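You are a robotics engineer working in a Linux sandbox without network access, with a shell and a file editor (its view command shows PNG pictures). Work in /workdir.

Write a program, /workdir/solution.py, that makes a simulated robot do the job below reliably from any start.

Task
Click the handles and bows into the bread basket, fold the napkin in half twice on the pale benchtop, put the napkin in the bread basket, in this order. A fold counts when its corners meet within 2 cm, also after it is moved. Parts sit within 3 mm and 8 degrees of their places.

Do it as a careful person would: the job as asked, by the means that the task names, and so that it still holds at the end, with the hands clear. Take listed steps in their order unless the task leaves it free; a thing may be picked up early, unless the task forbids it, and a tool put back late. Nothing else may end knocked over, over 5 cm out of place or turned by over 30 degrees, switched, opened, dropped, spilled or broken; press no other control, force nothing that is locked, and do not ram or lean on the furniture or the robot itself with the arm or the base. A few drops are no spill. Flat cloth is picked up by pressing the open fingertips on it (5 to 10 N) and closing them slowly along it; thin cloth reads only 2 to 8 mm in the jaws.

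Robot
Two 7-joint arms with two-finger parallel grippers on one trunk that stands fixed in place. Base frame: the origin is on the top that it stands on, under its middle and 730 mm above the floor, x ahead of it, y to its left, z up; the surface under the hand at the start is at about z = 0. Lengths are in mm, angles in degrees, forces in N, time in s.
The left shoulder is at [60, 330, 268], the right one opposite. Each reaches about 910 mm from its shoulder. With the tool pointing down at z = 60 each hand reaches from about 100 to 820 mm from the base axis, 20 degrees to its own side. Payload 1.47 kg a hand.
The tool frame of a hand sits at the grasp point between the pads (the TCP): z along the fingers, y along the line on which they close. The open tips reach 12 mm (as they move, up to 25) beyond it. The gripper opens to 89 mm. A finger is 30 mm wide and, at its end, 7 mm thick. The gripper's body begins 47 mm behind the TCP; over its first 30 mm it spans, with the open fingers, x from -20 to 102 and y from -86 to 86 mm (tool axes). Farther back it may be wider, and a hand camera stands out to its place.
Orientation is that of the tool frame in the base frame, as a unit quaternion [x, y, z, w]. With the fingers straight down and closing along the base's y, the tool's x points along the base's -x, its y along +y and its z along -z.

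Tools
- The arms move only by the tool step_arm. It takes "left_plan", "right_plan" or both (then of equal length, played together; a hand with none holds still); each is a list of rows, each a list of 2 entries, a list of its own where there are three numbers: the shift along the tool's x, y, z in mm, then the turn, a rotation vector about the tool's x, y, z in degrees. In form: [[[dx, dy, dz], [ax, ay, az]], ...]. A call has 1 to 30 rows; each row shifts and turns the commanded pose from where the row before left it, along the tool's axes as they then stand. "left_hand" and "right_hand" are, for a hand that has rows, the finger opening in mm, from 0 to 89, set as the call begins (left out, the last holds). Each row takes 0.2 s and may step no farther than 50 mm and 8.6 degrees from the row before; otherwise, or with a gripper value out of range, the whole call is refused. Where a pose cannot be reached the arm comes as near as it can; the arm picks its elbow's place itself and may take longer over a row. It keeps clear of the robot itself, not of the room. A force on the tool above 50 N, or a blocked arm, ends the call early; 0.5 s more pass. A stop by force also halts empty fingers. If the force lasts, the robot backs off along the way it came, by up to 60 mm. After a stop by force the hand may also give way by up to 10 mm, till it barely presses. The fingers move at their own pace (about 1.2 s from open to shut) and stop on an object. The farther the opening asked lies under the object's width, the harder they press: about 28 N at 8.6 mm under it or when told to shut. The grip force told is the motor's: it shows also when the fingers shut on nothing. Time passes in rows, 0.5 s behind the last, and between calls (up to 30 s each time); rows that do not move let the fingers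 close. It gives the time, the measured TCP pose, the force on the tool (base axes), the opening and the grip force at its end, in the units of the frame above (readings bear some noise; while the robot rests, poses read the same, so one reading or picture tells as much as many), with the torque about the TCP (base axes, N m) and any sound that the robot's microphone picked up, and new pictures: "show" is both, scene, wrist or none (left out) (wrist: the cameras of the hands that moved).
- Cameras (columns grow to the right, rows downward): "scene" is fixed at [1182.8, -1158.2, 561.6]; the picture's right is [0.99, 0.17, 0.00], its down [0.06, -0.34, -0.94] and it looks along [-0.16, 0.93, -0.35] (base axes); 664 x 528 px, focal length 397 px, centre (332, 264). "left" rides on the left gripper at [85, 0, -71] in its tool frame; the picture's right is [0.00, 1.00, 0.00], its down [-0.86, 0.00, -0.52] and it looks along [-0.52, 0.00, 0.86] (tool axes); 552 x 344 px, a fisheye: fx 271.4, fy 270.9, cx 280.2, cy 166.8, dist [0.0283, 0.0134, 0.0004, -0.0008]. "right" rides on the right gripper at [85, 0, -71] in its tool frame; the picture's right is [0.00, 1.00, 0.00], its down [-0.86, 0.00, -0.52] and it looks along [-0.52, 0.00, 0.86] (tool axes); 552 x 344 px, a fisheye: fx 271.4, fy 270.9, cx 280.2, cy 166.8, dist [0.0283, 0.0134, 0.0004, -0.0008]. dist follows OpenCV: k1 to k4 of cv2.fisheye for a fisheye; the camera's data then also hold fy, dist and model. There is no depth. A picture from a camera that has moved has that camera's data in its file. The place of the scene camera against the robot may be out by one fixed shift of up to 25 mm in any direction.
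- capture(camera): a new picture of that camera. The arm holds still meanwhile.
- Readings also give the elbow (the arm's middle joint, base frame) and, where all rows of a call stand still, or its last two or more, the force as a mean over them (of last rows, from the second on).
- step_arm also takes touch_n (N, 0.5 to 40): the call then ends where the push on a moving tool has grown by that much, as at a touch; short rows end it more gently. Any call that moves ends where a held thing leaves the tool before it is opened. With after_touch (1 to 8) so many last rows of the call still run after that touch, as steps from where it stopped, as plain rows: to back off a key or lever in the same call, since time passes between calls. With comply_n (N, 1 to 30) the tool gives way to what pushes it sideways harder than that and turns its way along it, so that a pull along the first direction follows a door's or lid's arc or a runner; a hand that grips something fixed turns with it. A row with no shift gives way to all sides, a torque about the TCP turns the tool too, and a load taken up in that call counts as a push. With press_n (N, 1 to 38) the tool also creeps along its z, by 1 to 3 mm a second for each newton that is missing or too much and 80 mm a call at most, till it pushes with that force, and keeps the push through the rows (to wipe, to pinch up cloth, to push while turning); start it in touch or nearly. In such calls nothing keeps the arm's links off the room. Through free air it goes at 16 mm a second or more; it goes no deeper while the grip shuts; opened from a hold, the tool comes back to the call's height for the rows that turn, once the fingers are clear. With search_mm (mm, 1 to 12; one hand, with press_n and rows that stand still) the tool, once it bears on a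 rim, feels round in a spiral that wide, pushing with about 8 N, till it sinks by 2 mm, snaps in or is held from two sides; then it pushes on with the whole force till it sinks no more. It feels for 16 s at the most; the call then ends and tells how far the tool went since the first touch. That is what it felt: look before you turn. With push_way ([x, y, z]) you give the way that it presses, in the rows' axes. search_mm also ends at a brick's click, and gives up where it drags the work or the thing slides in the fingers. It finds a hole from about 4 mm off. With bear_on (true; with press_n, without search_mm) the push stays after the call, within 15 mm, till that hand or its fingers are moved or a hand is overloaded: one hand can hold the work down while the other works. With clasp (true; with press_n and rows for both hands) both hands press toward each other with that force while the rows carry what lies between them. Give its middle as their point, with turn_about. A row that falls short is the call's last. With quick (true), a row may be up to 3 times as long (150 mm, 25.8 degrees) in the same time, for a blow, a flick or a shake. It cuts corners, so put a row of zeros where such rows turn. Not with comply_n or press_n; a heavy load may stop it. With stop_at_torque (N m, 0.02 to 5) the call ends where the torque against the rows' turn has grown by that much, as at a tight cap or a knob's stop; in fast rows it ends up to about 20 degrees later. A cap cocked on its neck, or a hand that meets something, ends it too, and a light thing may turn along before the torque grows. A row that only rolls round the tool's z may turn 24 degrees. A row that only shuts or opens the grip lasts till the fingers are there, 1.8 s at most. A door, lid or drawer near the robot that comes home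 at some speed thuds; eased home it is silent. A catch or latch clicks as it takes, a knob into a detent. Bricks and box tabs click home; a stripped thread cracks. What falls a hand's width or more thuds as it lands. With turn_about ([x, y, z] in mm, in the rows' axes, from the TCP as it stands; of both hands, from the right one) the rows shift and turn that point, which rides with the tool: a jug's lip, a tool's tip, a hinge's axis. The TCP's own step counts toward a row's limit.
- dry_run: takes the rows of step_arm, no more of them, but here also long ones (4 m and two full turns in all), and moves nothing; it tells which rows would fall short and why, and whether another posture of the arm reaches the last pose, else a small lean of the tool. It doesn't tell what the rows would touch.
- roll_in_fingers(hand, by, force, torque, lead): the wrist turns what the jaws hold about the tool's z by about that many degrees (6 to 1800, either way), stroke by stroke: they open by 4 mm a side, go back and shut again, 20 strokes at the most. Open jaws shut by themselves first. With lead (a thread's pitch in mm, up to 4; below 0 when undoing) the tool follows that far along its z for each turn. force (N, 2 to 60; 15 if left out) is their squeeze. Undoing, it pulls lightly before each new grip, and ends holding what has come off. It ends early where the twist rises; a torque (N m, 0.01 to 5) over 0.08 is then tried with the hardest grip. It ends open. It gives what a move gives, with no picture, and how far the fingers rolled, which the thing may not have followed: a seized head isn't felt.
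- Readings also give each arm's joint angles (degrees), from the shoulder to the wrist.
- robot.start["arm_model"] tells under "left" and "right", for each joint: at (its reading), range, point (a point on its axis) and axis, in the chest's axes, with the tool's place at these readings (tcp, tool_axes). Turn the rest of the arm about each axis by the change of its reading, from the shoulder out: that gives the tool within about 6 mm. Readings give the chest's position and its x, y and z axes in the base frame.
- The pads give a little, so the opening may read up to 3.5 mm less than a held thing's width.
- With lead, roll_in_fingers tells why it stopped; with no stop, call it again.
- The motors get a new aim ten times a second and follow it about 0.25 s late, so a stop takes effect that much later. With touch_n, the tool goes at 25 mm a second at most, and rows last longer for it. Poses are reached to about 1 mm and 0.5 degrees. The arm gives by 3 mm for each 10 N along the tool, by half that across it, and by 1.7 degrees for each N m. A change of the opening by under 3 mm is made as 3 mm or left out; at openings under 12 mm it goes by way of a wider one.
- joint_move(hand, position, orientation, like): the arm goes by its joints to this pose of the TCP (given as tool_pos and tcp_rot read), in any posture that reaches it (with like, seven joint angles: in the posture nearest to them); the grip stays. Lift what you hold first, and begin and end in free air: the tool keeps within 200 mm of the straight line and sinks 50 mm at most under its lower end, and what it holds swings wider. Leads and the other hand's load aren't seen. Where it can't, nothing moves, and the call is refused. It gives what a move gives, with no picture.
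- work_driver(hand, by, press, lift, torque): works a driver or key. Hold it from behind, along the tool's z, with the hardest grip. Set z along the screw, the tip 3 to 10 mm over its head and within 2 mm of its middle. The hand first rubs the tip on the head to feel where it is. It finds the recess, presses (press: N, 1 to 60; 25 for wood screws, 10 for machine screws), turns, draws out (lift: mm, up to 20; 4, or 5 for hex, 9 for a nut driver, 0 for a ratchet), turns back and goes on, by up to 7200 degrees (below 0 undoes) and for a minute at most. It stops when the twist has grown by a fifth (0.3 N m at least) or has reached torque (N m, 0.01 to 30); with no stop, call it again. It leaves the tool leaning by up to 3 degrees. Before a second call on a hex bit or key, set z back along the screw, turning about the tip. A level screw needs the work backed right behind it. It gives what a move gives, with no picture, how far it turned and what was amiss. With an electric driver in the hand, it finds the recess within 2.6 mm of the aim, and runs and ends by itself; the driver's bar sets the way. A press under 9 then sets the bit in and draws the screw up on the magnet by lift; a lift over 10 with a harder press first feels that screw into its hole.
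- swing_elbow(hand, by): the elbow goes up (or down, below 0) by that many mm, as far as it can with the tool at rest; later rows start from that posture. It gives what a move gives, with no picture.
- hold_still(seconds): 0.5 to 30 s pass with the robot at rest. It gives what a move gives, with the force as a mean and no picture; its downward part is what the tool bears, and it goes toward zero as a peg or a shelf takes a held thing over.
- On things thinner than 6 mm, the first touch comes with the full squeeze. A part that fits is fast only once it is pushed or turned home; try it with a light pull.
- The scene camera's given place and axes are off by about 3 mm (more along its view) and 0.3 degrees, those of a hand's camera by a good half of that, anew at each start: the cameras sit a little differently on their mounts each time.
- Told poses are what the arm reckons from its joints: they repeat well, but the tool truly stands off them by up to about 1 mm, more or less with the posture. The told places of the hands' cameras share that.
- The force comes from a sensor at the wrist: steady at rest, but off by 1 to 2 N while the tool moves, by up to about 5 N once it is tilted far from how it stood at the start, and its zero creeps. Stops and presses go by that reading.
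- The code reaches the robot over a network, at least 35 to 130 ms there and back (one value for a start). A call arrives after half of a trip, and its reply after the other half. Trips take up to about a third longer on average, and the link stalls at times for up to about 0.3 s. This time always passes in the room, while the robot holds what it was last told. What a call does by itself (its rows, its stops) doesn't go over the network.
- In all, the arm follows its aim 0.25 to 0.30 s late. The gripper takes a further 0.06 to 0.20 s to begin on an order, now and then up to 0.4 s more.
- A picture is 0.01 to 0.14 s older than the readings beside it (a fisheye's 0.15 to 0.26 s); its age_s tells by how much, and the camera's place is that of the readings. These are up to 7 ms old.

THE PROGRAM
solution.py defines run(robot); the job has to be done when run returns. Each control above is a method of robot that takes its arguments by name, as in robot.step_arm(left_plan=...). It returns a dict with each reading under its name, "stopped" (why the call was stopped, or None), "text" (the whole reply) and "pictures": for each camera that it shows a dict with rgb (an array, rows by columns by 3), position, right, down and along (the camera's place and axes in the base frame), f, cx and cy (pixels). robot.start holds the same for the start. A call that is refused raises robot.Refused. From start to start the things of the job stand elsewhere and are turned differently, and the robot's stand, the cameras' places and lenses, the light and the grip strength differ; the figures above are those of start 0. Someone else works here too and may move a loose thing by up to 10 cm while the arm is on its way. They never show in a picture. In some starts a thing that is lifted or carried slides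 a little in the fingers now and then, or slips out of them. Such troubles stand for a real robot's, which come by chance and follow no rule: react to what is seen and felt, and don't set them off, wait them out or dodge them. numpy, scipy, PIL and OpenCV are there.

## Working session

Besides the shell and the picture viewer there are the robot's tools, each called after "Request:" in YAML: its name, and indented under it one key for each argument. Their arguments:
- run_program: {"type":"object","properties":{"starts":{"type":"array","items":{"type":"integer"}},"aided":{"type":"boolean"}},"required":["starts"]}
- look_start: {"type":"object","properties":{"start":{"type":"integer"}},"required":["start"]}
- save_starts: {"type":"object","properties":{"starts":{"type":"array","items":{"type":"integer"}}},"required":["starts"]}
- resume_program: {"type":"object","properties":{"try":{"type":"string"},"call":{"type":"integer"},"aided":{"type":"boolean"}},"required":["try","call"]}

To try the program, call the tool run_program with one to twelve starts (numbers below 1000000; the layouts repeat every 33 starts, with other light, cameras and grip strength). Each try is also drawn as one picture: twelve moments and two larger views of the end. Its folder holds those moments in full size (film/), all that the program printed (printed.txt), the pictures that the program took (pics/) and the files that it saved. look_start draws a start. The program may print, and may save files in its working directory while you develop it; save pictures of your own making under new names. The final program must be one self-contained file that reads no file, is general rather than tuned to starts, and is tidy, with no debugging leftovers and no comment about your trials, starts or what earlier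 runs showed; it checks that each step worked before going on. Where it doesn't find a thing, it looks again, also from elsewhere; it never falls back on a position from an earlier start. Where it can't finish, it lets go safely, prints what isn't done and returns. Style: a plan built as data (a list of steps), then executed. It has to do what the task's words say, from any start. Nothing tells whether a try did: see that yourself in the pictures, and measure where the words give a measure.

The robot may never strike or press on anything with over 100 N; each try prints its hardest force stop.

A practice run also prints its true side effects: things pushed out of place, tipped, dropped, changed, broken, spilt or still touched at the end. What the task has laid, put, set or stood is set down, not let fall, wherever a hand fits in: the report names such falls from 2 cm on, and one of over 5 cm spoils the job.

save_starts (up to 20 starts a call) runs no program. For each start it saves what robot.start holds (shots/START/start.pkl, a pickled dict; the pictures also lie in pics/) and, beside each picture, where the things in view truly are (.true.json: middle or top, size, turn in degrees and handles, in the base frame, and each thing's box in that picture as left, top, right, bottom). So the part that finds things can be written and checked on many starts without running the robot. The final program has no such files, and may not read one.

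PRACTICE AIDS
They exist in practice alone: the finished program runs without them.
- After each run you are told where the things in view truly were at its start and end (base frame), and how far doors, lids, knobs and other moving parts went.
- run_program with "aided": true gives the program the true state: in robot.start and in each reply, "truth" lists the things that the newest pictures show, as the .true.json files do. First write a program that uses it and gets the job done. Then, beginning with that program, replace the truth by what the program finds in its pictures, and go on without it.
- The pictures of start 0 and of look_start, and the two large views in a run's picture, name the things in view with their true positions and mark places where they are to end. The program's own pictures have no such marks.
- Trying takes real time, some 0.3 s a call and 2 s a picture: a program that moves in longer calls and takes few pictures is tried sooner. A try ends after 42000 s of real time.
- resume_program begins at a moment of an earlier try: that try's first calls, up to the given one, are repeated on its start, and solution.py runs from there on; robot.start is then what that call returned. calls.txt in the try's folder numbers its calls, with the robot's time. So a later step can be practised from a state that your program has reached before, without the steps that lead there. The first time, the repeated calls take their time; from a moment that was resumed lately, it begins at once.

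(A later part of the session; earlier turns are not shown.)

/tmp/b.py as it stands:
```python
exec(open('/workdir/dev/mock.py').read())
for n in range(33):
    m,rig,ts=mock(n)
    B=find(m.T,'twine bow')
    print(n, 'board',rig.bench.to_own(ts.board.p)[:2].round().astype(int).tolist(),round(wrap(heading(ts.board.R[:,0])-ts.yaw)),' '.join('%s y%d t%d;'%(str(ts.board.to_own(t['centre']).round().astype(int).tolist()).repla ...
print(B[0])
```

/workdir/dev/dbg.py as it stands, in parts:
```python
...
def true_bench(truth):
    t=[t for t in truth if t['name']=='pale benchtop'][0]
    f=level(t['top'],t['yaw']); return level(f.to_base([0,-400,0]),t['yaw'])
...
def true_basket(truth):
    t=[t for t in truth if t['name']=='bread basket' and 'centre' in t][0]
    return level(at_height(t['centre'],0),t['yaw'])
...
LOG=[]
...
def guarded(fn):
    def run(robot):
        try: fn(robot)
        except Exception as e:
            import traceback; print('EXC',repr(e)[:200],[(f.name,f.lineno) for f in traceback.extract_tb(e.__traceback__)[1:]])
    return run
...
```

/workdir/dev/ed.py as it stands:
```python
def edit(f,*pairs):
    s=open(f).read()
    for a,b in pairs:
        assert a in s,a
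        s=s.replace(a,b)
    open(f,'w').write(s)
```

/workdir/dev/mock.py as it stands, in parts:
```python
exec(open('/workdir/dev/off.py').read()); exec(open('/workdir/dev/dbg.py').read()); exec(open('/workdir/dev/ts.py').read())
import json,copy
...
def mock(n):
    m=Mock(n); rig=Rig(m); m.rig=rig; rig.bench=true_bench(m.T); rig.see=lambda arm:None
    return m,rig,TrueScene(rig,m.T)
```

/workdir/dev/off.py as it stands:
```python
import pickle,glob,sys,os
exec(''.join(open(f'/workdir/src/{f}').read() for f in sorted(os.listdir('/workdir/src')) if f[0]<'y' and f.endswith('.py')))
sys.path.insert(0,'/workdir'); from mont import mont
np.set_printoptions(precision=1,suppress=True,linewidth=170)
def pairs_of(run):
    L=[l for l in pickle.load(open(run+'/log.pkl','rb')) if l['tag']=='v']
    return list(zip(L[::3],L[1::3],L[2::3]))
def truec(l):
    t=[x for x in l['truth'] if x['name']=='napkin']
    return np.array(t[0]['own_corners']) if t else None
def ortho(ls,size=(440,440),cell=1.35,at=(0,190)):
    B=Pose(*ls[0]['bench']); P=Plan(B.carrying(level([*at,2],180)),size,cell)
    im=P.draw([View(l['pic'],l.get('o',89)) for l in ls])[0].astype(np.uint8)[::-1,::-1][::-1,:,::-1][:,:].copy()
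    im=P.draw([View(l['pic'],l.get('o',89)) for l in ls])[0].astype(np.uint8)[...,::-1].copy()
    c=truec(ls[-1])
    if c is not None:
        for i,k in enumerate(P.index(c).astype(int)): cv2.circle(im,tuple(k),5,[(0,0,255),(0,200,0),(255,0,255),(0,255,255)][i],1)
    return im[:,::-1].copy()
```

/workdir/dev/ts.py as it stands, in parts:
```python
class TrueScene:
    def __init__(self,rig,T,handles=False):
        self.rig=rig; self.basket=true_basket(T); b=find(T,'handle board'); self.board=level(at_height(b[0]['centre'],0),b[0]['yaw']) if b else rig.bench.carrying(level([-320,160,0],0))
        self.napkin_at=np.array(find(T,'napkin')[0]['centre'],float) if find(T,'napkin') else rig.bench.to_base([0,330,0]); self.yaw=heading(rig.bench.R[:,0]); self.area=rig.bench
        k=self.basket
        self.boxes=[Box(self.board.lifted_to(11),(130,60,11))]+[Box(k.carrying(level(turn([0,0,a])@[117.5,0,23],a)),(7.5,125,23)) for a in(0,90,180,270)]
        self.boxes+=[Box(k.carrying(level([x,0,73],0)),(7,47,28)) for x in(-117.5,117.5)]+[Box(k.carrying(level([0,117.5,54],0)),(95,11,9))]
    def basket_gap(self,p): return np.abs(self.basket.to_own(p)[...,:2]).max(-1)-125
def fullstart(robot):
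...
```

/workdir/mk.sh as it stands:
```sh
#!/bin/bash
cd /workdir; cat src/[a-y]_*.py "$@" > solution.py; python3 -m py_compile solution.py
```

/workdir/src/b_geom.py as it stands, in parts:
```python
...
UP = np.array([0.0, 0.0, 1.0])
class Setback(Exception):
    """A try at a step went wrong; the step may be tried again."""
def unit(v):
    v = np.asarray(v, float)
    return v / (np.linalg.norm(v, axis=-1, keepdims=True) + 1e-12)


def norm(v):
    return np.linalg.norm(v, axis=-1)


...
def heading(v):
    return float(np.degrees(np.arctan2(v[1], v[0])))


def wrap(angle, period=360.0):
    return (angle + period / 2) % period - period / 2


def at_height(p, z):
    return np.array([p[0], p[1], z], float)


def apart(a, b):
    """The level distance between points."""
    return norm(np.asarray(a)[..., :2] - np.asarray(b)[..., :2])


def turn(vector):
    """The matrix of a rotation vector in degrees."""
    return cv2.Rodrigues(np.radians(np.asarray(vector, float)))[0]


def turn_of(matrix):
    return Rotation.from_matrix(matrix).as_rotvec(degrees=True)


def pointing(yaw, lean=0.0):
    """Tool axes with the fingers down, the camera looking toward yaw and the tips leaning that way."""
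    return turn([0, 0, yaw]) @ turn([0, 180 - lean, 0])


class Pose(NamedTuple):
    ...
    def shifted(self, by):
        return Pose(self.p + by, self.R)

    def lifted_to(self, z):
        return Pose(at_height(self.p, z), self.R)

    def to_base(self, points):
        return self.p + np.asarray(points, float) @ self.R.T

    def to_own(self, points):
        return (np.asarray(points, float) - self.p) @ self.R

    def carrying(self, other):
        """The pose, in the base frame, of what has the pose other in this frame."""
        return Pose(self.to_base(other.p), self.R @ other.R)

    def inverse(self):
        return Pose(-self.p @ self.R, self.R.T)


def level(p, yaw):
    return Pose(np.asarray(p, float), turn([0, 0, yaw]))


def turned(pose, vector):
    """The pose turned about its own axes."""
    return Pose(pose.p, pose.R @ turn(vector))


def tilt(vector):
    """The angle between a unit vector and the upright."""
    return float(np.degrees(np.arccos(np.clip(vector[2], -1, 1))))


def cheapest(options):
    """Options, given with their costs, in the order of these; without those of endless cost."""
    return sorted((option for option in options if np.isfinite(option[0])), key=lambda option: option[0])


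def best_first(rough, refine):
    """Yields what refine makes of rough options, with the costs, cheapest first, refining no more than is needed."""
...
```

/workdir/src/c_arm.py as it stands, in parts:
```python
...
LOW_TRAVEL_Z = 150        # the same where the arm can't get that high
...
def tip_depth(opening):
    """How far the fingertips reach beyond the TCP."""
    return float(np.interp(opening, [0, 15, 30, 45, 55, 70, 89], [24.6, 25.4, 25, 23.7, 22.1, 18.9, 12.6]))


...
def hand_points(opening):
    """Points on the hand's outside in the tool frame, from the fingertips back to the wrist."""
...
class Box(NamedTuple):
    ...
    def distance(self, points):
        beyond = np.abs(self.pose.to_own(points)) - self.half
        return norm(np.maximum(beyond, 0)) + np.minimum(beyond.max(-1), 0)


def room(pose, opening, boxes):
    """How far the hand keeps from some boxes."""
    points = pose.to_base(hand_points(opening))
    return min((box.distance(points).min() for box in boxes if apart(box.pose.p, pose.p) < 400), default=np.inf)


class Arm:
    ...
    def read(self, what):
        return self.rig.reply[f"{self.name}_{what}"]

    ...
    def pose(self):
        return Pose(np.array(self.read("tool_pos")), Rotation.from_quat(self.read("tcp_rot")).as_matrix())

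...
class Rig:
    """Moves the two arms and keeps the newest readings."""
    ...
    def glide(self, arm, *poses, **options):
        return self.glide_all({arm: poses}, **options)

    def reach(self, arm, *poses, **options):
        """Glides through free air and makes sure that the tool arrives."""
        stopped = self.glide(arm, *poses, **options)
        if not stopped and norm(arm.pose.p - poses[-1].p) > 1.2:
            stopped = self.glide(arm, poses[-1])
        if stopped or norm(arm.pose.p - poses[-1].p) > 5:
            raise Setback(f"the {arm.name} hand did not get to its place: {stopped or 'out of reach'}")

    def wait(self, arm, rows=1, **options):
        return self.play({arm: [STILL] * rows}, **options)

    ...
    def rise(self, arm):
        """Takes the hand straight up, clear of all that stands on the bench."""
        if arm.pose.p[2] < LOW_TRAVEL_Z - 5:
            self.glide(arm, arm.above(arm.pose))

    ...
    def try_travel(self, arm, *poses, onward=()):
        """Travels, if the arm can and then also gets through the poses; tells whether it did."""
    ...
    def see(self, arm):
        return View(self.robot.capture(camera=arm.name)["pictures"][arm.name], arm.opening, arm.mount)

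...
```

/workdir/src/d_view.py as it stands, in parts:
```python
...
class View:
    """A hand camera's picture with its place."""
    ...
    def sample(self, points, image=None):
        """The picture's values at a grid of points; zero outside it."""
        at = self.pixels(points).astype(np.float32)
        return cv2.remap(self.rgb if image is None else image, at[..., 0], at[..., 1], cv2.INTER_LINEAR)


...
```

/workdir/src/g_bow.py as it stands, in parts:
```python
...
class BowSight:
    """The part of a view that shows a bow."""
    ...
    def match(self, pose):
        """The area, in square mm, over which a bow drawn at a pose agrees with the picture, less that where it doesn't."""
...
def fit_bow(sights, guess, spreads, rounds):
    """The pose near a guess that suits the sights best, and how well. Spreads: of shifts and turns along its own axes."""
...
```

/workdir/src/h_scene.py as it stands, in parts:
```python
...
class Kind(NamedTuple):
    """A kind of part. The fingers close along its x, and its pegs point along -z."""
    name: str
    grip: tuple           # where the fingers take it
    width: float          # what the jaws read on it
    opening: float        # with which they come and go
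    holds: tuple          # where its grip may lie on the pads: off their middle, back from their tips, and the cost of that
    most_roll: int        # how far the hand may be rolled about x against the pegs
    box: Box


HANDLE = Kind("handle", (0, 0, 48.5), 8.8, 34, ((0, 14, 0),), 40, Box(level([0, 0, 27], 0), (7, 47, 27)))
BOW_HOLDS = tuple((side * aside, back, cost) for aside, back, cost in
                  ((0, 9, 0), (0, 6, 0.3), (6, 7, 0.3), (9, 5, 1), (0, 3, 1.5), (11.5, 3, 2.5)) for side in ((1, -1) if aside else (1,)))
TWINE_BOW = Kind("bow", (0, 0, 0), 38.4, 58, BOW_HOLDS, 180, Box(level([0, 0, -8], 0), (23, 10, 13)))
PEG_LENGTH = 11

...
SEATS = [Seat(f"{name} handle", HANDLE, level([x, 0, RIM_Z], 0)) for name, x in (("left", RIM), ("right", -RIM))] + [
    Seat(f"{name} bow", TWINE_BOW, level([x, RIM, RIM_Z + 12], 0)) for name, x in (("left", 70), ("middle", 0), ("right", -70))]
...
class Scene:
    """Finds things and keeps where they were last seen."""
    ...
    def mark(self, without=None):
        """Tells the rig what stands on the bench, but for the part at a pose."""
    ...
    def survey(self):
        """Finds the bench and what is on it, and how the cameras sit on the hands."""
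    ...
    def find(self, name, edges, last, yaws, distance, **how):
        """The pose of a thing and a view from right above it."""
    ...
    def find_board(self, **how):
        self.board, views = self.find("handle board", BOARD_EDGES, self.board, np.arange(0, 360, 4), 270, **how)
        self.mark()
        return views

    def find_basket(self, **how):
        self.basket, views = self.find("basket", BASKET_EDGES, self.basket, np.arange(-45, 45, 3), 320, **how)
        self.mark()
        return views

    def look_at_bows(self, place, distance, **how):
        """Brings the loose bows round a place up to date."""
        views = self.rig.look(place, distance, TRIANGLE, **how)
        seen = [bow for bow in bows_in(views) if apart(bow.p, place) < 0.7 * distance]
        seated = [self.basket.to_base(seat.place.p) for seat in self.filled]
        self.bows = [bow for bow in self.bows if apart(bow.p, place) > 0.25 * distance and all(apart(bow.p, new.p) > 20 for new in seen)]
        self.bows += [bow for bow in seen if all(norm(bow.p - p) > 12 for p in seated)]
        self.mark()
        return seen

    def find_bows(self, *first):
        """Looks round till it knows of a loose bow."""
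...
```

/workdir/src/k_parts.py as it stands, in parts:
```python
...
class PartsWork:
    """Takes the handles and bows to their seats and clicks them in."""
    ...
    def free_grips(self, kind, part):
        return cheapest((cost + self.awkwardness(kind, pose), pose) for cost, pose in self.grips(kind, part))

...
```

```bash
cd /workdir && python3 - <<'E'
exec(open('dev/ed.py').read())
edit('dev/ts.py',("self.rig=rig; self.basket=true_basket(T);","self.rig=rig; self.basket=true_basket(T) if find(T,'bread basket') else rig.bench.carrying(level([310,215,0],0));"),
("    def basket_gap(self,p)","        rig.boxes=self.boxes\n    def basket_gap(self,p)"))
E
python3 /tmp/b.py | tail -11
cat > /tmp/c.py <<'E'
exec(open('/workdir/dev/mock.py').read())
import sys
def truebow(t,sign=1):
    R=turn([0,0,t['yaw']])@turn([t['tilt']*sign,0,0]); return Pose(np.array(t['centre'])+R@[0,0,9.5],R)
for n in map(int,sys.argv[1:]):
  for sign in (1,-1):
    m,rig,ts=mock(n); sc=Scene(rig); sc.board,sc.basket=ts.board,ts.basket; sc.heap=Box(rig.bench.carrying(level([0,320,0],0)),(60,160,40))
    sc.bows=[truebow(t,sign) for t in find(m.T,'twine bow')]; W=PartsWork(sc); sc.racked=[]; sc.filled=SEATS[:2]
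    for b in sc.bows:
        sc.mark(without=b); G=W.free_grips(TWINE_BOW,b)
        pen=min(bx.distance(b.to_base(BOW)).min() for bx in rig.boxes)
        rolls=sorted({round(float(np.degrees(np.arctan2(*(b.R.T@-P.R[:,2])[[1,2]])))) for c,P in G})
        print(n,sign,'t%.0f'%tilt(b.R[:,2]),'pen %.1f'%pen,'low %.1f'%b.to_base(BOW)[:,2].min(),len(G),rolls)
E
python3 /tmp/c.py 4 18 20 0
```

```text
12 board [-302, 167] 8 [-16,59,19] y46 t90; [-10,-70,11] y-2 t91; [152,-8,14] y91 t180;
13 board [-320, 160] 0 [-7,48,18] y-89 t99; [86,-15,25] y25 t0; [126,63,20] y104 t99;
14 board [-338, 151] 13 [11,80,14] y166 t180; [143,39,10] y-141 t50; [120,-35,19] y66 t90;
15 board [-334, 146] -4 [34,78,9] y-27 t55; [79,62,19] y-1 t90; [147,-40,14] y74 t180;
16 board [-310, 165] 0 [140,72,11] y-71 t90; [12,-80,14] y-15 t180; [117,-73,14] y0 t180;
17 board [-322, 138] 9 [113,60,19] y77 t90; [50,-35,25] y0 t0; [120,-55,19] y81 t90;
18 board [-327, 187] -2 [-29,6,19] y-81 t90; [128,-41,19] y-71 t90; [133,28,19] y-46 t90;
19 board [-302, 175] -12 [79,62,14] y-170 t105; [-34,-24,19] y69 t90; [58,-65,16] y-33 t98;
20 board [-319, 142] -4 [133,-28,16] y114 t98; [51,-36,25] y0 t0; [140,42,10] y-150 t49;
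21 board [-320, 160] 0 [39,-48,14] y-33 t90; [94,-50,19] y102 t90; [92,40,25] y-12 t0;
22 board [-324, 119] -1 [-13,54,19] y-69 t90; [48,79,9] y-22 t56; [130,-67,11] y6 t91;
4 1 t103 pen -0.3 low 5.5 0 []
4 1 t90 pen 1.8 low 10.0 0 []
4 1 t90 pen 2.0 low 10.0 0 []
4 -1 t103 pen -3.5 low 5.5 0 []
4 -1 t90 pen 5.2 low 10.0 110 [-150, -140, -130, -120, -110, -100, -90, -80, -70, -60, -50, -40, -30]
4 -1 t90 pen 2.0 low 10.0 96 [-150, -140, -130, -120, -110, -100, -90, -80, -70, -60, -50, -40, -30]
18 1 t90 pen 2.0 low 10.0 0 []
18 1 t90 pen 2.0 low 10.0 0 []
18 1 t90 pen 2.0 low 10.0 0 []
18 -1 t90 pen 2.0 low 10.0 8 [-150, -140, -130, -70, -60]
18 -1 t90 pen 2.0 low 10.0 39 [-150, -140, -130, -110, -100, -90, -80, -70, -60, -50, -40]
18 -1 t90 pen 2.0 low 10.0 74 [-150, -140, -130, -120, -110, -100, -90, -80, -70, -60, -50, -40, -30]
20 1 t98 pen 0.9 low 5.4 35 [40, 50, 60, 70, 80, 90, 100, 110, 120, 130, 140, 150]
20 1 t0 pen -10.5 low 11.5 114 [-60, -50, -40, -30, -20, -10, 0, 10, 20, 30, 40, 50, 60]
20 1 t49 pen -0.2 low 0.0 0 []
20 -1 t98 pen -2.6 low 5.4 0 []
20 -1 t0 pen -10.5 low 11.5 114 [-60, -50, -40, -30, -20, -10, 0, 10, 20, 30, 40, 50, 60]
20 -1 t49 pen 0.6 low 0.0 14 [-90, -80, -70, -60, -50, -10, 0, 10]
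0 1 t52 pen -0.8 low 0.5 28 [0, 10, 20, 30, 40, 50, 60, 70, 80, 90, 100, 110]
0 1 t180 pen 15.1 low -1.3 8 [-180, 180]
0 1 t90 pen 2.0 low 10.0 26 [30, 40, 50, 60, 70, 80, 90, 100, 110, 120]
0 -1 t52 pen 5.8 low 0.5 91 [-110, -100, -90, -80, -70, -60, -50, -40, -30, -20, -10, 0, 10]
0 -1 t180 pen 15.1 low -1.3 8 [-180, 180]
0 -1 t90 pen -7.0 low 10.0 0 []Traceback (most recent call last):
  File "/tmp/b.py", line 3, in <module>
    m,rig,ts=mock(n)
             ~~~~^^^
  File "<string>", line 37, in mock
  File "<string>", line 3, in __init__
  File "<string>", line 14, in true_basket
IndexError: list index out of range
```

```bash
cd /workdir && python3 - <<'E'
exec(open('dev/ed.py').read())
edit('dev/ts.py',("if find(T,'bread basket') else","if any('centre' in t for t in find(T,'bread basket')) else"))
E
python3 /tmp/b.py | tail -11
cat > dev/plog.py <<'E'
# ---- dev logging for real-scene runs
import sys
TRUTH={}
def _see(self,arm):
    r=self.robot.capture(camera=arm.name); self.truth=r.get('truth') or []; self.pic=r['pictures'][arm.name]
    for n in {t['name'] for t in self.truth}: TRUTH[n]=[t for t in self.truth if t['name']==n]
    LOG.append(dict(tag=TAG[0],pic=self.pic,truth=self.truth,t=self.reply['t'],bench=tuple(self.bench) if self.bench else None,o=arm.opening,arm=arm.name,tool=tuple(arm.pose),mount=tuple(arm.mount)))
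    return View(self.pic,arm.opening,arm.mount)
Rig.see=_see; TAG=['']; OUT={}
def I(v): return str(np.round(v).astype(int).tolist()).replace(' ','')
def F(v): return str(np.round(np.asarray(v,float),1).tolist()).replace(' ','')
def err(name,pose,period=360):
    ts=[t for t in TRUTH.get(name,[]) if 'centre' in t]
    if not ts: return '?'
    t=min(ts,key=lambda t:apart(t['centre'],pose.p)); return F(pose.to_own(t['centre'])[:2])+'y%.1f'%wrap(t['yaw']-heading(pose.R[:,0]),period)
def berr(b):
    ts=TRUTH.get('twine bow',[])
    if not ts: return '?'
    c=b.to_base([0,0,-9.5]); t=min(ts,key=lambda t:norm(t['centre']-c))
    return 't%.0f(%d) d%s y%.0f'%(tilt(b.R[:,2]),t['tilt'],F(t['centre']-c),wrap(t['yaw']-heading(b.R[:,0]),180))
def logged(fn):
    def run(robot):
        out=sys.stdout; sys.stdout=open('log.txt','w',buffering=1); t0=time.process_time()
        for t in robot.start.get('truth') or []: TRUTH.setdefault(t['name'],[]).append(t)
        try: guarded(fn)(robot)
        finally:
            print('cpu %.0f'%(time.process_time()-t0)); pickle.dump(LOG,open('log.pkl','wb')); pickle.dump(OUT,open('out.pkl','wb')); sys.stdout=out
    return run
E
cat > dev/p1.py <<'E'
@logged
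def run(robot):
    rig=Rig(robot); sc=Scene(rig); TAG[0]='survey'; sc.survey()
    tb=true_bench(robot.start['truth'])
    print('t',rig.reply['t'],'bench',F(rig.bench.to_own(tb.p)),'%.1f'%wrap(heading(tb.R[:,0])-sc.yaw),'board',err('handle board',sc.board),'basket',err('bread basket',sc.basket),'heap',I(rig.bench.to_own(sc.heap.pose.p)),I(sc.heap.half))
    for a in rig.arms: print(a.name,'mount',F(a.mount.p),F(10*turn_of(a.mount.R)))
    TAG[0]='cal'
    for a in rig.arms:
        with contextlib.suppress(Setback): sc.find_basket(arms=[a]); print(a.name,'basket',err('bread basket',sc.basket))
    for a in rig.arms:
        with contextlib.suppress(Setback): sc.find_board(arms=[a]); print(a.name,'board',err('handle board',sc.board))
    TAG[0]='bows'; sc.find_bows()
    print('far',len(sc.bows),[berr(b) for b in sc.bows]); TAG[0]='near'
    for b in list(sc.bows):
        seen=sc.look_at_bows(b.p,200); print('near',len(seen),berr(min(seen,key=lambda s:norm(s.p-b.p))) if seen else None)
    OUT.update(bows=[tuple(b) for b in sc.bows],board=tuple(sc.board),basket=tuple(sc.basket),heap=(tuple(sc.heap.pose),sc.heap.half)); print('t',rig.reply['t'],len(sc.bows))
E
./mk.sh dev/dbg.py dev/plog.py dev/p1.py; cat last.sh lp.sh
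```

```text
23 board [-310, 184] -27 [-18,-48,19] y-15 t90; [126,-37,19] y-107 t90; [119,75,14] y171 t180;
24 board [-327, 179] -13 [10,81,9] y48 t54; [54,-50,25] y-59 t1; [136,-44,19] y-65 t90;
25 board [-319, 166] 2 [133,5,19] y-123 t90; [78,-67,19] y177 t90; [76,77,9] y20 t55;
26 board [-313, 160] 2 [139,21,16] y0 t90; [-22,-16,19] y-86 t90; [135,-78,14] y48 t180;
27 board [-327, 176] -9 [5,36,25] y0 t0; [25,-79,9] y-149 t56; [95,36,25] y0 t0;
28 board [-293, 183] -10 [107,56,19] y89 t90; [125,-63,19] y-162 t90; [1,-74,10] y169 t52;
29 board [-327, 146] 8 [124,45,19] y-60 t90; [53,-74,11] y170 t90; [142,-22,14] y-156 t76;
30 board [-335, 149] -2 [48,67,19] y-17 t90; [-2,-94,14] y0 t180; [121,-38,19] y104 t90;
31 board [-308, 169] 5 [-22,-17,19] y-128 t90; [118,-75,14] y-7 t180; [95,36,25] y0 t0;
32 board [-308, 138] -1 [62,72,11] y1 t91; [-30,-35,19] y76 t90; [136,-32,17] y158 t97;
{'name': 'twine bow', 'centre': [311.0, -315.0, 11.0], 'size': [47.0, 21.0, 27.0], 'yaw': 90.0, 'tilt': 91, 'foot_top_z': [0.0, 22.0], 'box': [29, -38, 70, -1]}
#!/bin/bash
cd /workdir; d=$(ls -d runs/* | tail -1); echo $d; cat $d/printed.txt | cut -c1-${1:-300}
#!/bin/bash
# lp.sh N cols scale [run] : montage of last N wrist pictures of the last run
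d=${4:-$(ls -dt /workdir/runs/* | head -1)}; cd $d/pics; python3 /workdir/mont.py /tmp/m.png $2 $3 $(ls *left.png *right.png 2>/dev/null| sort | tail -$1)
```

Request:
run_program:
  starts: [99,103,117]
  aided: true

```text
start 99: the program ran to its end; ended at 151 s after 93 calls; force stops 0; side effects: none; picture: runs/083_start99/film.png
truly, at the start (base frame, mm): rope handle middle [727.0, -399.0, 44.0], turned 127.0 degrees; rope handle middle [697.0, -359.0, 44.0], turned 127.0 degrees; twine bow middle [600.0, -175.0, 10.0], turned -1.0 degrees; twine bow middle [540.0, -291.0, 14.0], turned -55.0 degrees; twine bow middle [633.0, -356.0, 19.0], turned -54.0 degrees; napkin middle [361.0, -149.0, 13.0], its own corners [[512.0, -134.0, 2.0], [431.0, -145.0, 1.0], [192.0, -148.0, 1.0], [344.0, -217.0, 1.0]], 29% lying open; pale benchtop top [276.0, -247.0, 0.0], turned 135.0 degrees; bread basket top [187.0, 103.0, 5.0], turned 135.0 degrees; bread basket middle [187.0, 103.0, 23.0], turned 135.0 degrees; wound flower pot middle [283.0, -657.0, 38.0], turned 135.0 degrees; handle board middle [661.0, -311.0, 11.0], turned 127.0 degrees
truly, at the end (base frame, mm): rope handle middle [727.0, -399.0, 44.0], turned 127.0 degrees; rope handle middle [697.0, -359.0, 44.0], turned 127.0 degrees; twine bow middle [600.0, -175.0, 10.0], turned -1.0 degrees; twine bow middle [540.0, -291.0, 14.0], turned -55.0 degrees; twine bow middle [633.0, -356.0, 19.0], turned -54.0 degrees; napkin middle [361.0, -149.0, 13.0], its own corners [[512.0, -134.0, 2.0], [431.0, -145.0, 1.0], [192.0, -148.0, 1.0], [344.0, -217.0, 1.0]], 29% lying open; pale benchtop top [276.0, -247.0, 0.0], turned 135.0 degrees; bread basket top [187.0, 103.0, 5.0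], turned 135.0 degrees; handle board middle [661.0, -311.0, 11.0], turned 127.0 degrees; bread basket middle [187.0, 103.0, 23.0], turned 135.0 degrees

start 103: the program ran to its end; ended at 162 s after 102 calls; force stops 0; side effects: none; picture: runs/083_start103/film.png
truly, at the start (base frame, mm): rope handle middle [411.0, -567.0, 44.0], turned 91.0 degrees; rope handle middle [409.0, -517.0, 44.0], turned 91.0 degrees; twine bow middle [339.0, -362.0, 17.0], turned -45.0 degrees; twine bow middle [473.0, -417.0, 19.0], turned -103.0 degrees; twine bow middle [445.0, -322.0, 19.0], turned -47.0 degrees; napkin middle [241.0, -151.0, 15.0], its own corners [[370.0, -219.0, 1.0], [311.0, -204.0, 1.0], [131.0, -47.0, 1.0], [212.0, -187.0, 7.0]], 24% lying open; pale benchtop top [170.0, -120.0, 0.0], turned 90.0 degrees; bread basket top [355.0, 190.0, 5.0], turned 90.0 degrees; bread basket middle [355.0, 190.0, 23.0], turned 90.0 degrees
truly, at the end (base frame, mm): rope handle middle [411.0, -567.0, 44.0], turned 91.0 degrees; rope handle middle [409.0, -517.0, 44.0], turned 91.0 degrees; twine bow middle [339.0, -362.0, 17.0], turned -45.0 degrees; twine bow middle [473.0, -417.0, 19.0], turned -103.0 degrees; twine bow middle [445.0, -322.0, 19.0], turned -47.0 degrees; napkin middle [241.0, -151.0, 15.0], its own corners [[370.0, -219.0, 1.0], [311.0, -204.0, 1.0], [131.0, -47.0, 1.0], [212.0, -187.0, 7.0]], 24% lying open; pale benchtop top [170.0, -120.0, 0.0], turned 90.0 degrees; bread basket top [355.0, 190.0, 5.0], turned 90.0 degrees; handle board middle [408.0, -457.0, 11.0], turned 91.0 degrees

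start 117: the program ran to its end; ended at 184 s after 101 calls; force stops 0; side effects: none; picture: runs/083_start117/film.png
truly, at the start (base frame, mm): rope handle middle [329.0, -607.0, 44.0], turned 88.0 degrees; rope handle middle [331.0, -557.0, 44.0], turned 88.0 degrees; twine bow middle [379.0, -370.0, 19.0], turned 17.0 degrees; twine bow middle [310.0, -363.0, 19.0], turned 42.0 degrees; napkin middle [131.0, -168.0, 16.0], its own corners [[253.0, -235.0, 1.0], [198.0, -221.0, 1.0], [-18.0, -93.0, 1.0], [117.0, -207.0, 9.0]], 26% lying open; pale benchtop top [120.0, -170.0, 0.0], turned 90.0 degrees; bread basket top [305.0, 140.0, 5.0], turned 90.0 degrees; lantern foot middle [-165.0, -615.0, 83.0], turned 90.0 degrees; bread basket middle [305.0, 140.0, 23.0], turned 90.0 degrees; dyed twine ball middle [-225.0, -735.0, 34.0], turned -50.0 degrees; wound flower pot middle [-165.0, -465.0, 38.0], turned 90.0 degrees; handle board middle [333.0, -497.0, 11.0], turned 88.0 degrees
truly, at the end (base frame, mm): rope handle middle [329.0, -607.0, 44.0], turned 88.0 degrees; rope handle middle [331.0, -557.0, 44.0], turned 88.0 degrees; twine bow middle [326.0, -526.0, 19.0], turned 7.0 degrees; twine bow middle [379.0, -370.0, 19.0], turned 17.0 degrees; twine bow middle [310.0, -363.0, 19.0], turned 42.0 degrees; napkin middle [131.0, -168.0, 16.0], its own corners [[253.0, -235.0, 1.0], [198.0, -221.0, 1.0], [-18.0, -93.0, 1.0], [117.0, -207.0, 9.0]], 26% lying open; pale benchtop top [120.0, -170.0, 0.0], turned 90.0 degrees; bread basket top [305.0, 140.0, 5.0], turned 90.0 degrees; handle board middle [333.0, -497.0, 11.0], turned 88.0 degrees; bread basket middle [305.0, 140.0, 23.0], turned 90.0 degrees
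```

```bash
cd /workdir; for d in runs/083_*; do echo $d; cat $d/log.txt; done
```

```text
runs/083_start103
t 64.3 bench [6.5,1.0,0.0] -0.0 board [0.3,-2.4]y-0.3 basket [-0.3,-2.1]y-0.3 heap [-22,340,0] [44,144,40]
left mount [-0.0,1.2,-1.5] [-0.8,1.1,0.3]
right mount [0.8,0.0,-2.4] [0.7,2.0,0.3]
left basket [0.9,-1.8]y0.0
right basket [-0.2,-0.9]y0.2
right board [-0.4,0.5]y-0.1
far 3 ['t91(90) d[-0.5,-0.5,0.7] y-1', 't98(90) d[-1.1,-0.4,0.0] y4', 't101(103) d[-0.6,-0.4,-0.2] y-2']
near 2 t86(90) d[0.0,-0.6,2.0] y-0
near 3 t91(90) d[1.1,0.8,1.4] y0
near 3 t102(103) d[0.8,-0.2,-1.2] y-1
t 161.8 3
cpu 24
runs/083_start117
t 77.8 bench [6.1,2.4,0.0] 0.0 board [-0.8,2.4]y0.1 basket [2.8,0.4]y0.2 heap [7,403,0] [55,146,40]
left mount [0.8,0.4,-0.2] [-1.2,1.1,0.3]
right mount [0.6,-1.0,-3.2] [1.4,1.0,0.2]
left basket [1.8,-1.0]y-0.1
right basket [0.2,0.1]y0.2
right board [-0.4,0.2]y-0.1
far 3 ['t91(90) d[-2.0,-0.3,-1.8] y0', 't99(90) d[-1.5,-0.3,-2.1] y6', 't96(90) d[-1.6,-0.9,-0.2] y6']
near 1 t96(90) d[-0.4,-0.9,0.9] y0
near 2 t92(90) d[2.3,1.0,0.1] y-1
near 2 t89(90) d[1.0,0.7,0.4] y0
t 184.4 3
cpu 34
runs/083_start99
t 70.1 bench [2.1,0.7,0.0] -0.1 board [-1.0,0.8]y0.1 basket [-0.6,0.5]y-0.1 heap [8,283,0] [61,150,40]
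left mount [1.8,0.2,-3.4] [-0.0,1.1,0.2]
right mount [0.1,-0.3,-0.1] [-0.9,1.0,0.2]
left basket [0.9,-1.9]y-0.0
right basket [0.6,0.1]y-0.1
right board [-0.1,0.9]y-0.0
far 3 ['t90(90) d[-1.6,-0.9,1.7] y1', 't171(180) d[-1.2,-1.5,2.4] y-1', 't51(52) d[-2.0,-0.6,2.8] y3']
near 2 t88(90) d[-0.7,-0.4,0.8] y-0
near 3 t179(180) d[-0.5,0.1,0.5] y0
near 2 t52(52) d[-0.9,0.1,0.9] y0
t 151.0 3
cpu 22
```

```bash
cd /workdir && cat > dev/truebows.py <<'E'
exec(open('/workdir/dev/mock.py').read())
out={}
for n in range(33):
    m,rig,ts=mock(n); views=[View(m.start['pictures'][a.name],a.opening) for a in rig.arms]
    boxes=[Box(ts.board.carrying(b.pose),b.half) for b in BOARD_BOXES]; out[n]=[]; s=''
    for t in find(m.T,'twine bow'):
        opts=[]
        for sign in (1,-1):
          for pitch in ([0] if t['tilt'] in (0,1,90,91,180) else range(-30,31,5)):
            c=np.cos(np.radians(t['tilt']))/np.cos(np.radians(pitch))
            if abs(c)>1: continue
            R=turn([0,0,t['yaw']])@turn([0,pitch,0])@turn([sign*np.degrees(np.arccos(c)),0,0]); b=Pose(np.array(t['centre'])+R@[0,0,9.5],R)
            pen=min(min(bx.distance(b.to_base(BOW)).min() for bx in boxes),b.to_base(BOW)[:,2].min())
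            S=[BowSight(v,b.p) for v in views if v.sample(b.p[None,None],v.free).all()]
            mt=max([x.match(b.shifted(np.array([dx,dy,0]))) for x in S for dx in(-2,0,2) for dy in (-2,0,2)],default=0)
            opts.append((mt+40*min(0,pen+1)*(t['tilt']>5),b,sign,pitch,pen,mt))
        o=max(opts,key=lambda o:o[0]); out[n].append(tuple(o[1])); s+=' t%d s%d p%d pen%.0f m%.0f;'%(t['tilt'],*o[2:])
    print(n,s)
pickle.dump(out,open('/workdir/dev/truebows.pkl','wb'))
E
python3 dev/truebows.py
```

```text
0  t52 s1 p-15 pen1 m332; t180 s1 p0 pen-1 m79; t90 s1 p0 pen2 m442;
1  t180 s1 p0 pen-1 m358; t91 s1 p0 pen0 m135; t90 s1 p0 pen0 m319;
2  t90 s1 p0 pen2 m392; t0 s1 p0 pen-10 m338; t91 s1 p0 pen0 m330;
3  t180 s1 p0 pen-1 m351; t90 s1 p0 pen2 m268; t52 s1 p5 pen1 m411;
4  t103 s1 p-25 pen-1 m275; t90 s1 p0 pen2 m247; t90 s1 p0 pen2 m379;
5  t0 s1 p0 pen-10 m472; t96 s1 p-10 pen-1 m221; t180 s1 p0 pen-1 m159;
6  t90 s1 p0 pen2 m290; t90 s1 p0 pen0 m174; t54 s1 p-10 pen-0 m259;
7  t90 s1 p0 pen-1 m253; t90 s1 p0 pen2 m-152; t53 s1 p-30 pen-0 m0;
8  t0 s1 p0 pen-10 m425; t180 s1 p0 pen-1 m165; t180 s1 p0 pen-1 m93;
9  t50 s1 p15 pen0 m209; t90 s1 p0 pen2 m219; t91 s-1 p0 pen0 m360;
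10  t180 s1 p0 pen-1 m154; t180 s1 p0 pen-1 m301; t1 s-1 p0 pen-1 m405;
11  t180 s1 p0 pen-1 m165; t90 s1 p0 pen1 m502; t180 s1 p0 pen-1 m0;
12  t90 s1 p0 pen-0 m277; t91 s1 p0 pen0 m0; t180 s1 p0 pen-1 m126;
13  t99 s1 p-15 pen-3 m117; t0 s1 p0 pen-10 m222; t99 s1 p0 pen6 m364;
14  t180 s1 p0 pen-1 m314; t50 s1 p-20 pen0 m341; t90 s1 p0 pen0 m537;
15  t55 s1 p-15 pen0 m260; t90 s1 p0 pen-0 m340; t180 s1 p0 pen-1 m48;
16  t90 s1 p0 pen2 m263; t180 s1 p0 pen-1 m0; t180 s1 p0 pen-1 m237;
17  t90 s1 p0 pen2 m280; t0 s1 p0 pen-10 m477; t90 s1 p0 pen2 m231;
18  t90 s1 p0 pen2 m329; t90 s1 p0 pen2 m326; t90 s1 p0 pen2 m331;
19  t105 s1 p10 pen-0 m268; t90 s1 p0 pen1 m446; t98 s1 p25 pen-1 m338;
20  t98 s1 p-10 pen2 m549; t0 s1 p0 pen-10 m495; t49 s1 p-20 pen0 m542;
21  t90 s1 p0 pen-10 m167; t90 s1 p0 pen-10 m272; t0 s1 p0 pen-9 m281;
22  t90 s1 p0 pen2 m236; t56 s1 p-25 pen-1 m0; t91 s1 p0 pen0 m307;
23  t90 s1 p0 pen2 m191; t90 s1 p0 pen2 m331; t180 s1 p0 pen-1 m210;
24  t54 s1 p5 pen-0 m199; t1 s1 p0 pen0 m0; t90 s1 p0 pen2 m112;
25  t90 s1 p0 pen2 m460; t90 s1 p0 pen2 m0; t55 s1 p10 pen0 m376;
26  t90 s1 p0 pen-1 m219; t90 s1 p0 pen1 m173; t180 s1 p0 pen-1 m0;
27  t0 s1 p0 pen-10 m443; t56 s1 p15 pen0 m242; t0 s1 p0 pen-10 m432;
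28  t90 s1 p0 pen2 m241; t90 s1 p0 pen2 m327; t52 s1 p-10 pen1 m62;
29  t90 s1 p0 pen2 m0; t90 s-1 p0 pen2 m328; t76 s1 p-20 pen2 m445;
30  t90 s1 p0 pen2 m270; t180 s1 p0 pen-1 m-29; t90 s1 p0 pen1 m477;
31  t90 s1 p0 pen2 m242; t180 s1 p0 pen-1 m192; t0 s1 p0 pen-10 m477;
32  t91 s-1 p0 pen1 m288; t90 s1 p0 pen2 m464; t97 s1 p-15 pen3 m422;
```

```bash
cd /workdir && cp src/k_parts.py dev/old_parts.py && python3 - <<'E'
exec(open('dev/ed.py').read())
edit('src/h_scene.py',
("""    holds: tuple          # where its grip may lie on the pads: off their middle, back from their tips, and the cost of that
""","""    face: np.ndarray      # points round the grip on which a pad may bear
    holds: list           # where the grip may lie on the pads: off their middle and back from their tips
"""),
("""HANDLE = Kind("handle", (0, 0, 48.5), 8.8, 34, ((0, 14, 0),), 40, Box(level([0, 0, 27], 0), (7, 47, 27)))
BOW_HOLDS = tuple((side * aside, back, cost) for aside, back, cost in
                  ((0, 9, 0), (0, 6, 0.3), (6, 7, 0.3), (9, 5, 1), (0, 3, 1.5), (11.5, 3, 2.5)) for side in ((1, -1) if aside else (1,)))
TWINE_BOW = Kind("bow", (0, 0, 0), 38.4, 58, BOW_HOLDS, 180, Box(level([0, 0, -8], 0), (23, 10, 13)))
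""","""HANDLE = Kind("handle", (0, 0, 48.5), 8.8, 34, np.zeros((1, 3)), [(0, 14)], 40, Box(level([0, 0, 27], 0), (7, 47, 27)))
TWINE_BOW = Kind("bow", (0, 0, 0), 38.4, 58, np.array([(0, y, z) for y in range(-9, 10, 2) for z in (-3, -1, 1, 3)]),
                 list(itertools.product((0, 6, -6, 11, -11, 15, -15), (8, 5, 2, -1, -4.5))), 180, Box(level([0, 0, -8], 0), (23, 10, 13)))
"""))
E
cat > src/k_parts.py <<'E'
# ---------------------------------------------------------------- handling the handles and bows

MOST_LEAN = 63            # of the hand
CLICK_PUSH = 38
# The tilts at which a bow may be let go on the bench, with their costs: on its peg, on its side, toppling that way, on its back.
RESTS = {66: 0, 90: 1, 112: 3, 180: 25}


def lying(p, yaw, roll):
    """The pose of a bow that lies on the bench."""
    R = turn([0, 0, yaw]) @ turn([roll, 0, 0])
    return Pose(at_height(p, 1.5 - (BOW @ R[2]).min()), R)


def both_ways(pose):
    """A part's pose and the one that looks the same."""
    return [pose, turned(pose, [0, 0, 180])]


def awkwardness(kind, pose, boxes, floor=1):
    """The cost of the hand's lean at a pose; endless where it would touch something, open or shut on a part."""
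    lean = tilt(-pose.R[:, 2])
    for opening in (kind.opening, kind.width):
        points = hand_points(opening)
        if lean > MOST_LEAN or (pose.to_base(points)[:, 2] < np.where(points[:, 2] > 0, floor, 10)).any() or room(pose, opening, boxes) < 1.5:
            return np.inf
    return (lean / 35) ** 2


def grips(kind, part):
    """The poses in which a hand can close on a part, with costs that rise as less of it lies on the pads."""
    pitch = np.degrees(np.arcsin(part.R[2, 0]))
    levelled = turn(pitch * unit(np.cross(UP, part.R[:, 0]))) @ part.R
    frames = [(part.R, 0)] + [(levelled, 3 + abs(pitch) / 3)] * int(abs(pitch) > 6)
    for (frame, more), flip, roll in itertools.product(frames, (0, 180), range(-kind.most_roll, kind.most_roll + 1, 10)):
        R = frame @ turn([0, 0, flip]) @ turn([roll, 0, 0]) @ pointing(90)
        across, _, along = (kind.face @ part.R.T @ R).T
        for aside, back in kind.holds if tilt(-R[:, 2]) < MOST_LEAN else ():
            share = np.mean((np.abs(across + aside) < 14) & (along < back - 1))
            if share > 0.15:
                pose = Pose(part.to_base(kind.grip) - R @ [aside, 0, tip_depth(kind.width) - back], R)
                yield more + 2 / share - 2 + abs(aside) / 30, pose


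class PartsWork:
    """Takes the handles and bows to their seats and clicks them in."""

    def __init__(self, scene):
        self.scene, self.rig = scene, scene.rig
        self.arm = self.held = self.kind = None      # the hand that holds a part, and the part's pose in its tool frame
        self.laid = []                               # where a bow was last set down

    # ---- planning

    def strain(self, arm, pose):
        return arm.strain(pose.lifted_to(LOW_TRAVEL_Z), pose)

    def ways(self, kind, part, seat, staged):
        """The costs of taking a part to its seat or, if staged, to some place on the bench; with the hand's poses."""
        targets = [(0, target, self.rig.boxes, 1) for target in both_ways(self.scene.basket.carrying(seat.place))]
        targets += [(8 + cost, target, (), -5) for roll, cost in RESTS.items() for target in both_ways(lying(part.p, 0, roll)) if staged]
        best = {}
        for cost, grip in cheapest((cost + awkwardness(kind, grip, self.rig.boxes), grip) for cost, grip in grips(kind, part)):
            for i, (more, target, boxes, floor) in enumerate(targets):
                if (grip.R.tobytes(), i) not in best:
                    put = target.carrying(part.inverse().carrying(grip))
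                    more += awkwardness(kind, put, boxes, floor)
                    if np.isfinite(more):
                        best[grip.R.tobytes(), i] = cost + more, [grip, put] if boxes else [grip]
        return cheapest(best.values())

    def plan(self, kind, part, seat):
        """The cost, the arm and the grip for the next move of a part."""
        self.scene.mark(without=part)
        options = best_first(self.ways(kind, part, seat, staged=kind is TWINE_BOW),
                             lambda poses: [(sum(self.strain(arm, pose) for pose in poses), (arm, poses[0])) for arm in self.rig.arms])
        cost, option = next(options, (np.inf, (None, None)))
        return cost, *option

    def put_pose(self, target, floor=1):
        """The cost and the pose with which the hand brings the held part to a target."""
        poses = [pose.carrying(self.held.inverse()) for pose in both_ways(target)]
        rough = [(awkwardness(self.kind, pose, self.rig.boxes, floor), pose) for pose in poses]
        return next(best_first(rough, lambda pose: [(self.strain(self.arm, pose), pose)]), (np.inf, None))

    def free_spots(self, *arms):
        """A few free places on the bench that suit some arms."""
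        spots = self.rig.bench.to_base([(u, depth, 0) for u in range(-520, 521, 40) for depth in range(80, 400, 40)])
        free = np.min([box.distance(spots) for box in self.rig.boxes] + [self.scene.basket_gap(spots)], 0)
        costs = sum((apart(spots, arm.base) / 100 - 4.7) ** 2 for arm in arms) + (np.maximum(0, 130 - free) / 30) ** 2
        chosen = []
        for spot in spots[np.argsort(costs + 1000 * (free < 55))]:
            if len(chosen) < 4 and all(apart(spot, other) > 90 for other in chosen):
                chosen.append(spot)
        return chosen

    def stage(self, seat):
        """The pose in which to lay the held bow on the bench so that it can best go on to its seat, and the hand's pose for that."""
        sample = lying(self.free_spots(self.arm)[0], 0, 90)
        boxes, self.rig.boxes = self.rig.boxes, [box for box in self.rig.boxes if self.scene.basket_gap(box.pose.p) < 0]
        onward = [(cost + self.strain(arm, put), arm, sample.inverse().carrying(grip))
                  for cost, (grip, put) in self.ways(TWINE_BOW, sample, seat, staged=False)[:6] for arm in self.rig.arms]
        self.rig.boxes = boxes
        _, taker, hand = min(onward, key=lambda option: option[0])

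        def with_rests(place):
            options = [(more, lying(*place, roll)) for roll, more in RESTS.items()]
            return [(more + cost, (target, pose)) for more, target in options for cost, pose in [self.put_pose(target, -5)]]

        places = itertools.product(self.free_spots(self.arm, taker), range(0, 360, 30))
        rough = [(min(30, self.strain(taker, grip) + awkwardness(TWINE_BOW, grip, boxes, -5)), place)
                 for place in places for grip in [lying(*place, 90).carrying(hand)]]
        for _, option in best_first(rough, with_rests):
            return option
        raise Setback("there is no place to set the bow down")

    # ---- moves

    def approach(self, arm, pose, back, beyond=0, **options):
        """Comes up to a pose against the way of back, feeling for the last stretch; gives how far short it stopped."""
        rig = self.rig
        start = pose.shifted(25 * back)
        if not rig.try_travel(arm, start, pose):
            raise Setback(f"the {arm.name} arm can't get there")
        rig.reach(arm, start.shifted(35 * UP), **options)
        if not rig.glide(arm, start, stride=5, touch_n=6):
            rig.reach(arm, start)
            rig.glide(arm, pose.shifted(-beyond * back), stride=3, touch_n=3)
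        return (arm.pose.p - pose.p) @ back

    def take(self, kind, arm, grip, part):
        rig = self.rig
        if self.approach(arm, grip, -grip.R[:, 2], opening=kind.opening) > 4:
            raise Setback(f"the fingers met something on their way to the {kind.name}")
        rig.wait(arm, 1, opening=0)
        self.arm, self.kind, self.held = arm, kind, arm.pose.inverse().carrying(part)
        self.check_held()
        rig.glide(arm, arm.pose.shifted(20 * UP), stride=5)
        rig.rise(arm)
        self.check_held()

    def holds(self):
        return self.arm is not None and abs(self.arm.opening - self.kind.width) < 2 + self.kind.width / 8

    def check_held(self):
        if not self.holds():
            raise Setback(f"the {self.kind.name} is not in the fingers")

    def measure(self):
        """Looks how the bow sits in the fingers."""
        tool, view = self.arm.pose, self.rig.see(self.arm)
        bow = tool.carrying(self.held)
        for spreads in ((0.5, 2, 2, 10, 8, 3), (0.3, 1, 1, 5, 3, 2)):
            bow, match = fit_bow([BowSight(view, bow.p)], bow, spreads, 200)
        if match < 200:
            raise Setback("the bow is not seen in the fingers")
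        self.held = tool.inverse().carrying(bow)

    def release(self):
        arm, kind, rig = self.arm, self.kind, self.rig
        for _ in range(3):
            rig.wait(arm, 2, opening=kind.opening)
            if arm.opening > kind.opening - 4:
                break
        self.arm = None
        rig.glide(arm, arm.pose.shifted(25 * UP), stride=8)
        rig.rise(arm)

    def lay(self, seat):
        target, pose = self.stage(seat)
        self.approach(self.arm, pose, UP, beyond=4)
        self.release()
        self.laid = [target.p]

    def seat_pose(self, seat):
        return self.put_pose(self.scene.basket.carrying(seat.place))[1]

    def insert(self, seat):
        """Brings the held part over its seat as that stands now, and feels its pegs into the holes."""
        scene, rig, arm = self.scene, self.rig, self.arm
        pose = self.seat_pose(seat)
        if pose is not None:
            scene.find_basket(arms=[arm], yaws=[heading(pose.R[:, 1]) - 90])
            self.check_held()
            if seat.kind is TWINE_BOW:
                self.measure()
            pose = self.seat_pose(seat)
        if pose is None:
            raise Setback(f"the {arm.name} hand can't bring the {seat.name} to its seat")
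        rig.snapped = False
        short = self.approach(arm, pose, UP, beyond=1)
        if 3 < short < PEG_LENGTH + 5:
            rig.wait(arm, 2, press_n=12, search_mm=5, push_way=(-UP @ arm.pose.R).tolist())
        self.check_held()
        if abs(arm.pose.p[2] - pose.p[2]) > 4.5:
            raise Setback(f"the {seat.name} does not go into its holes")
        scene.filled.append(seat)

    def press(self, arm):
        """Pushes down on a part, giving way sideways so that it can't jam, and eases off again."""
        down = (-UP @ arm.pose.R).tolist()
        for _ in range(2):
            if not self.rig.snapped:
                self.rig.wait(arm, 15, press_n=CLICK_PUSH, comply_n=2, push_way=down)
        self.rig.wait(arm, 5, press_n=2, comply_n=1, push_way=down)

    # ---- steps

    def fetch_handle(self, seat):
        scene = self.scene
        scene.find_board(arms=[self.plan(HANDLE, scene.board.carrying(scene.racked[0]), seat)[1] or self.rig.arms[0]])
        part = scene.board.carrying(scene.racked[0])
        _, arm, grip = self.plan(HANDLE, part, seat)
        if arm is None:
            raise Setback("no hand gets at the handle")
        self.take(HANDLE, arm, grip, part)
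        scene.racked.pop(0)

    def fetch_bow(self, seat):
        """Takes up a bow in a grip in which it can go into its seat; it is set down and taken anew as often as that needs."""
        scene = self.scene
        for _ in range(5):
            if self.laid:
                scene.look_at_bows(self.laid.pop(), 200)
            else:
                scene.find_bows()
                scene.look_at_bows(min(scene.bows, key=lambda bow: self.plan(TWINE_BOW, bow, seat)[0]).p, 200)
            plans = cheapest((*self.plan(TWINE_BOW, bow, seat), bow) for bow in scene.near_bows)
            if not plans:
                continue
            _, arm, grip, bow = plans[0]
            scene.bows = [other for other in scene.bows if other is not bow]
            scene.mark()
            self.take(TWINE_BOW, arm, grip, bow)
            self.measure()
            if self.seat_pose(seat) is not None:
                return
            self.lay(seat)
        raise Setback("no bow could be taken up peg down")

    def click_in(self, seat):
        if not self.holds():
            (self.fetch_handle if seat.kind is HANDLE else self.fetch_bow)(seat)
        self.insert(seat)
        self.press(self.arm)
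        self.release()
        self.scene.mark()

    def check_clicked(self, seat):
        if not self.rig.snapped:
            raise Setback(f"the {seat.name} has not clicked")

    def back_off(self):
        for arm in self.rig.arms:
            if not arm.parked:
                self.rig.rise(arm)


E
python3 - <<'E'
exec(open('/workdir/dev/ed.py').read())
edit('/workdir/src/h_scene.py',
("""        self.bows += [bow for bow in seen if all(norm(bow.p - p) > 12 for p in seated)]
        self.mark()
        return seen
""","""        seen = [bow for bow in seen if all(norm(bow.p - p) > 12 for p in seated)]
        self.bows += seen
        self.near_bows = [bow for bow in seen if apart(bow.p, place) < 60]
        self.mark()
"""))
E
cat > /tmp/a.py <<'E'
exec(open('/workdir/dev/mock.py').read())
import sys
TB=pickle.load(open('/workdir/dev/truebows.pkl','rb'))
for n in map(int,sys.argv[1:]):
    m,rig,ts=mock(n); sc=Scene(rig); sc.board,sc.basket=ts.board,ts.basket; c=rig.bench.to_own(ts.napkin_at); sc.heap=Box(rig.bench.carrying(level([c[0],c[1],0],0)),(60,150,40))
    sc.bows=[Pose(*b) for b in TB[n]]; W=PartsWork(sc); s=f'{n}:'; t0=time.time(); sc.racked=[]; sc.filled=SEATS[:2]
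    for seat in SEATS[2:]:
        part=min(sc.bows,key=lambda b:W.plan(TWINE_BOW,b,seat)[0])
        s+=f' | t{tilt(part.R[:,2]):.0f}'
        for k in range(4):
            c,arm,grip=W.plan(seat.kind,part,seat)
            if arm is None: s+=' FAIL'; break
            W.arm,W.kind,W.held=arm,seat.kind,grip.inverse().carrying(part); put=W.seat_pose(seat); lam=lambda P:tilt(-P.R[:,2])*np.sign(-P.R[2,0]); direct=put is not None
            sc.bows=[b for b in sc.bows if b is not part]; sc.mark()
            if not direct:
                try: part,put=W.stage(seat)
                except Setback: s+=' NOSTAGE'; break
            s+=f' {arm.name[0]}({lam(grip):.0f},{lam(put):.0f};{W.held.p[0]:.0f},{24-W.held.p[2]:.0f})c{c:.0f}'
            if direct: break
            s+=f'>t{tilt(part.R[:,2]):.0f}@{rig.bench.to_own(part.p)[:2].round().astype(int).tolist()}'
            if 100<tilt(part.R[:,2])<120: part=lying(part.p,heading(part.R[:,0]),90)
        sc.bows=[b for b in sc.bows if b is not part]
        sc.filled.append(seat)
    print(s.replace(', ',','),'%.0fs'%(time.time()-t0),flush=True)
E
python3 /tmp/a.py 0 4 14 18 20
```

```text
0: | t52 r(-25,30;-6,5)c4 | t90 r(-60,30;-0,5)c7 | t180 r(10,-58;-0,-1)c20>t112@[-440,360] r(-50,40;-6,2)c6 3s
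4: | t90 r(-50,40;-15,-1)c11 | t103 l(25,-10;-0,-1)c13>t90@[80,80] r(-50,40;-6,2)c6 | t90 r(30,30;0,-1)c13>t90@[80,80] r(-50,40;-6,2)c7 4s
14: | t90 l(-40,50;-11,2)c7 | t50 r(-41,10;-15,5)c9 | t180 r(-60,30;-11,-1)c23>t90@[-520,80] r(-50,40;-6,2)c6 4s
18: | t90 r(30,6;15,8)c13>t66@[-520,80] r(-36,30;-6,5)c4 | t90 r(30,6;15,5)c13>t66@[-520,80] r(-36,30;-6,5)c4 | t90 l(-40,-40;-6,-1)c18>t90@[-40,80] r(-50,40;-6,2)c7 4s
20: | t0 r(10,10;0,8)c1 | t49 r(20,50;6,5)c6 | t98 r(-49,50;-11,2)c8 4s
```

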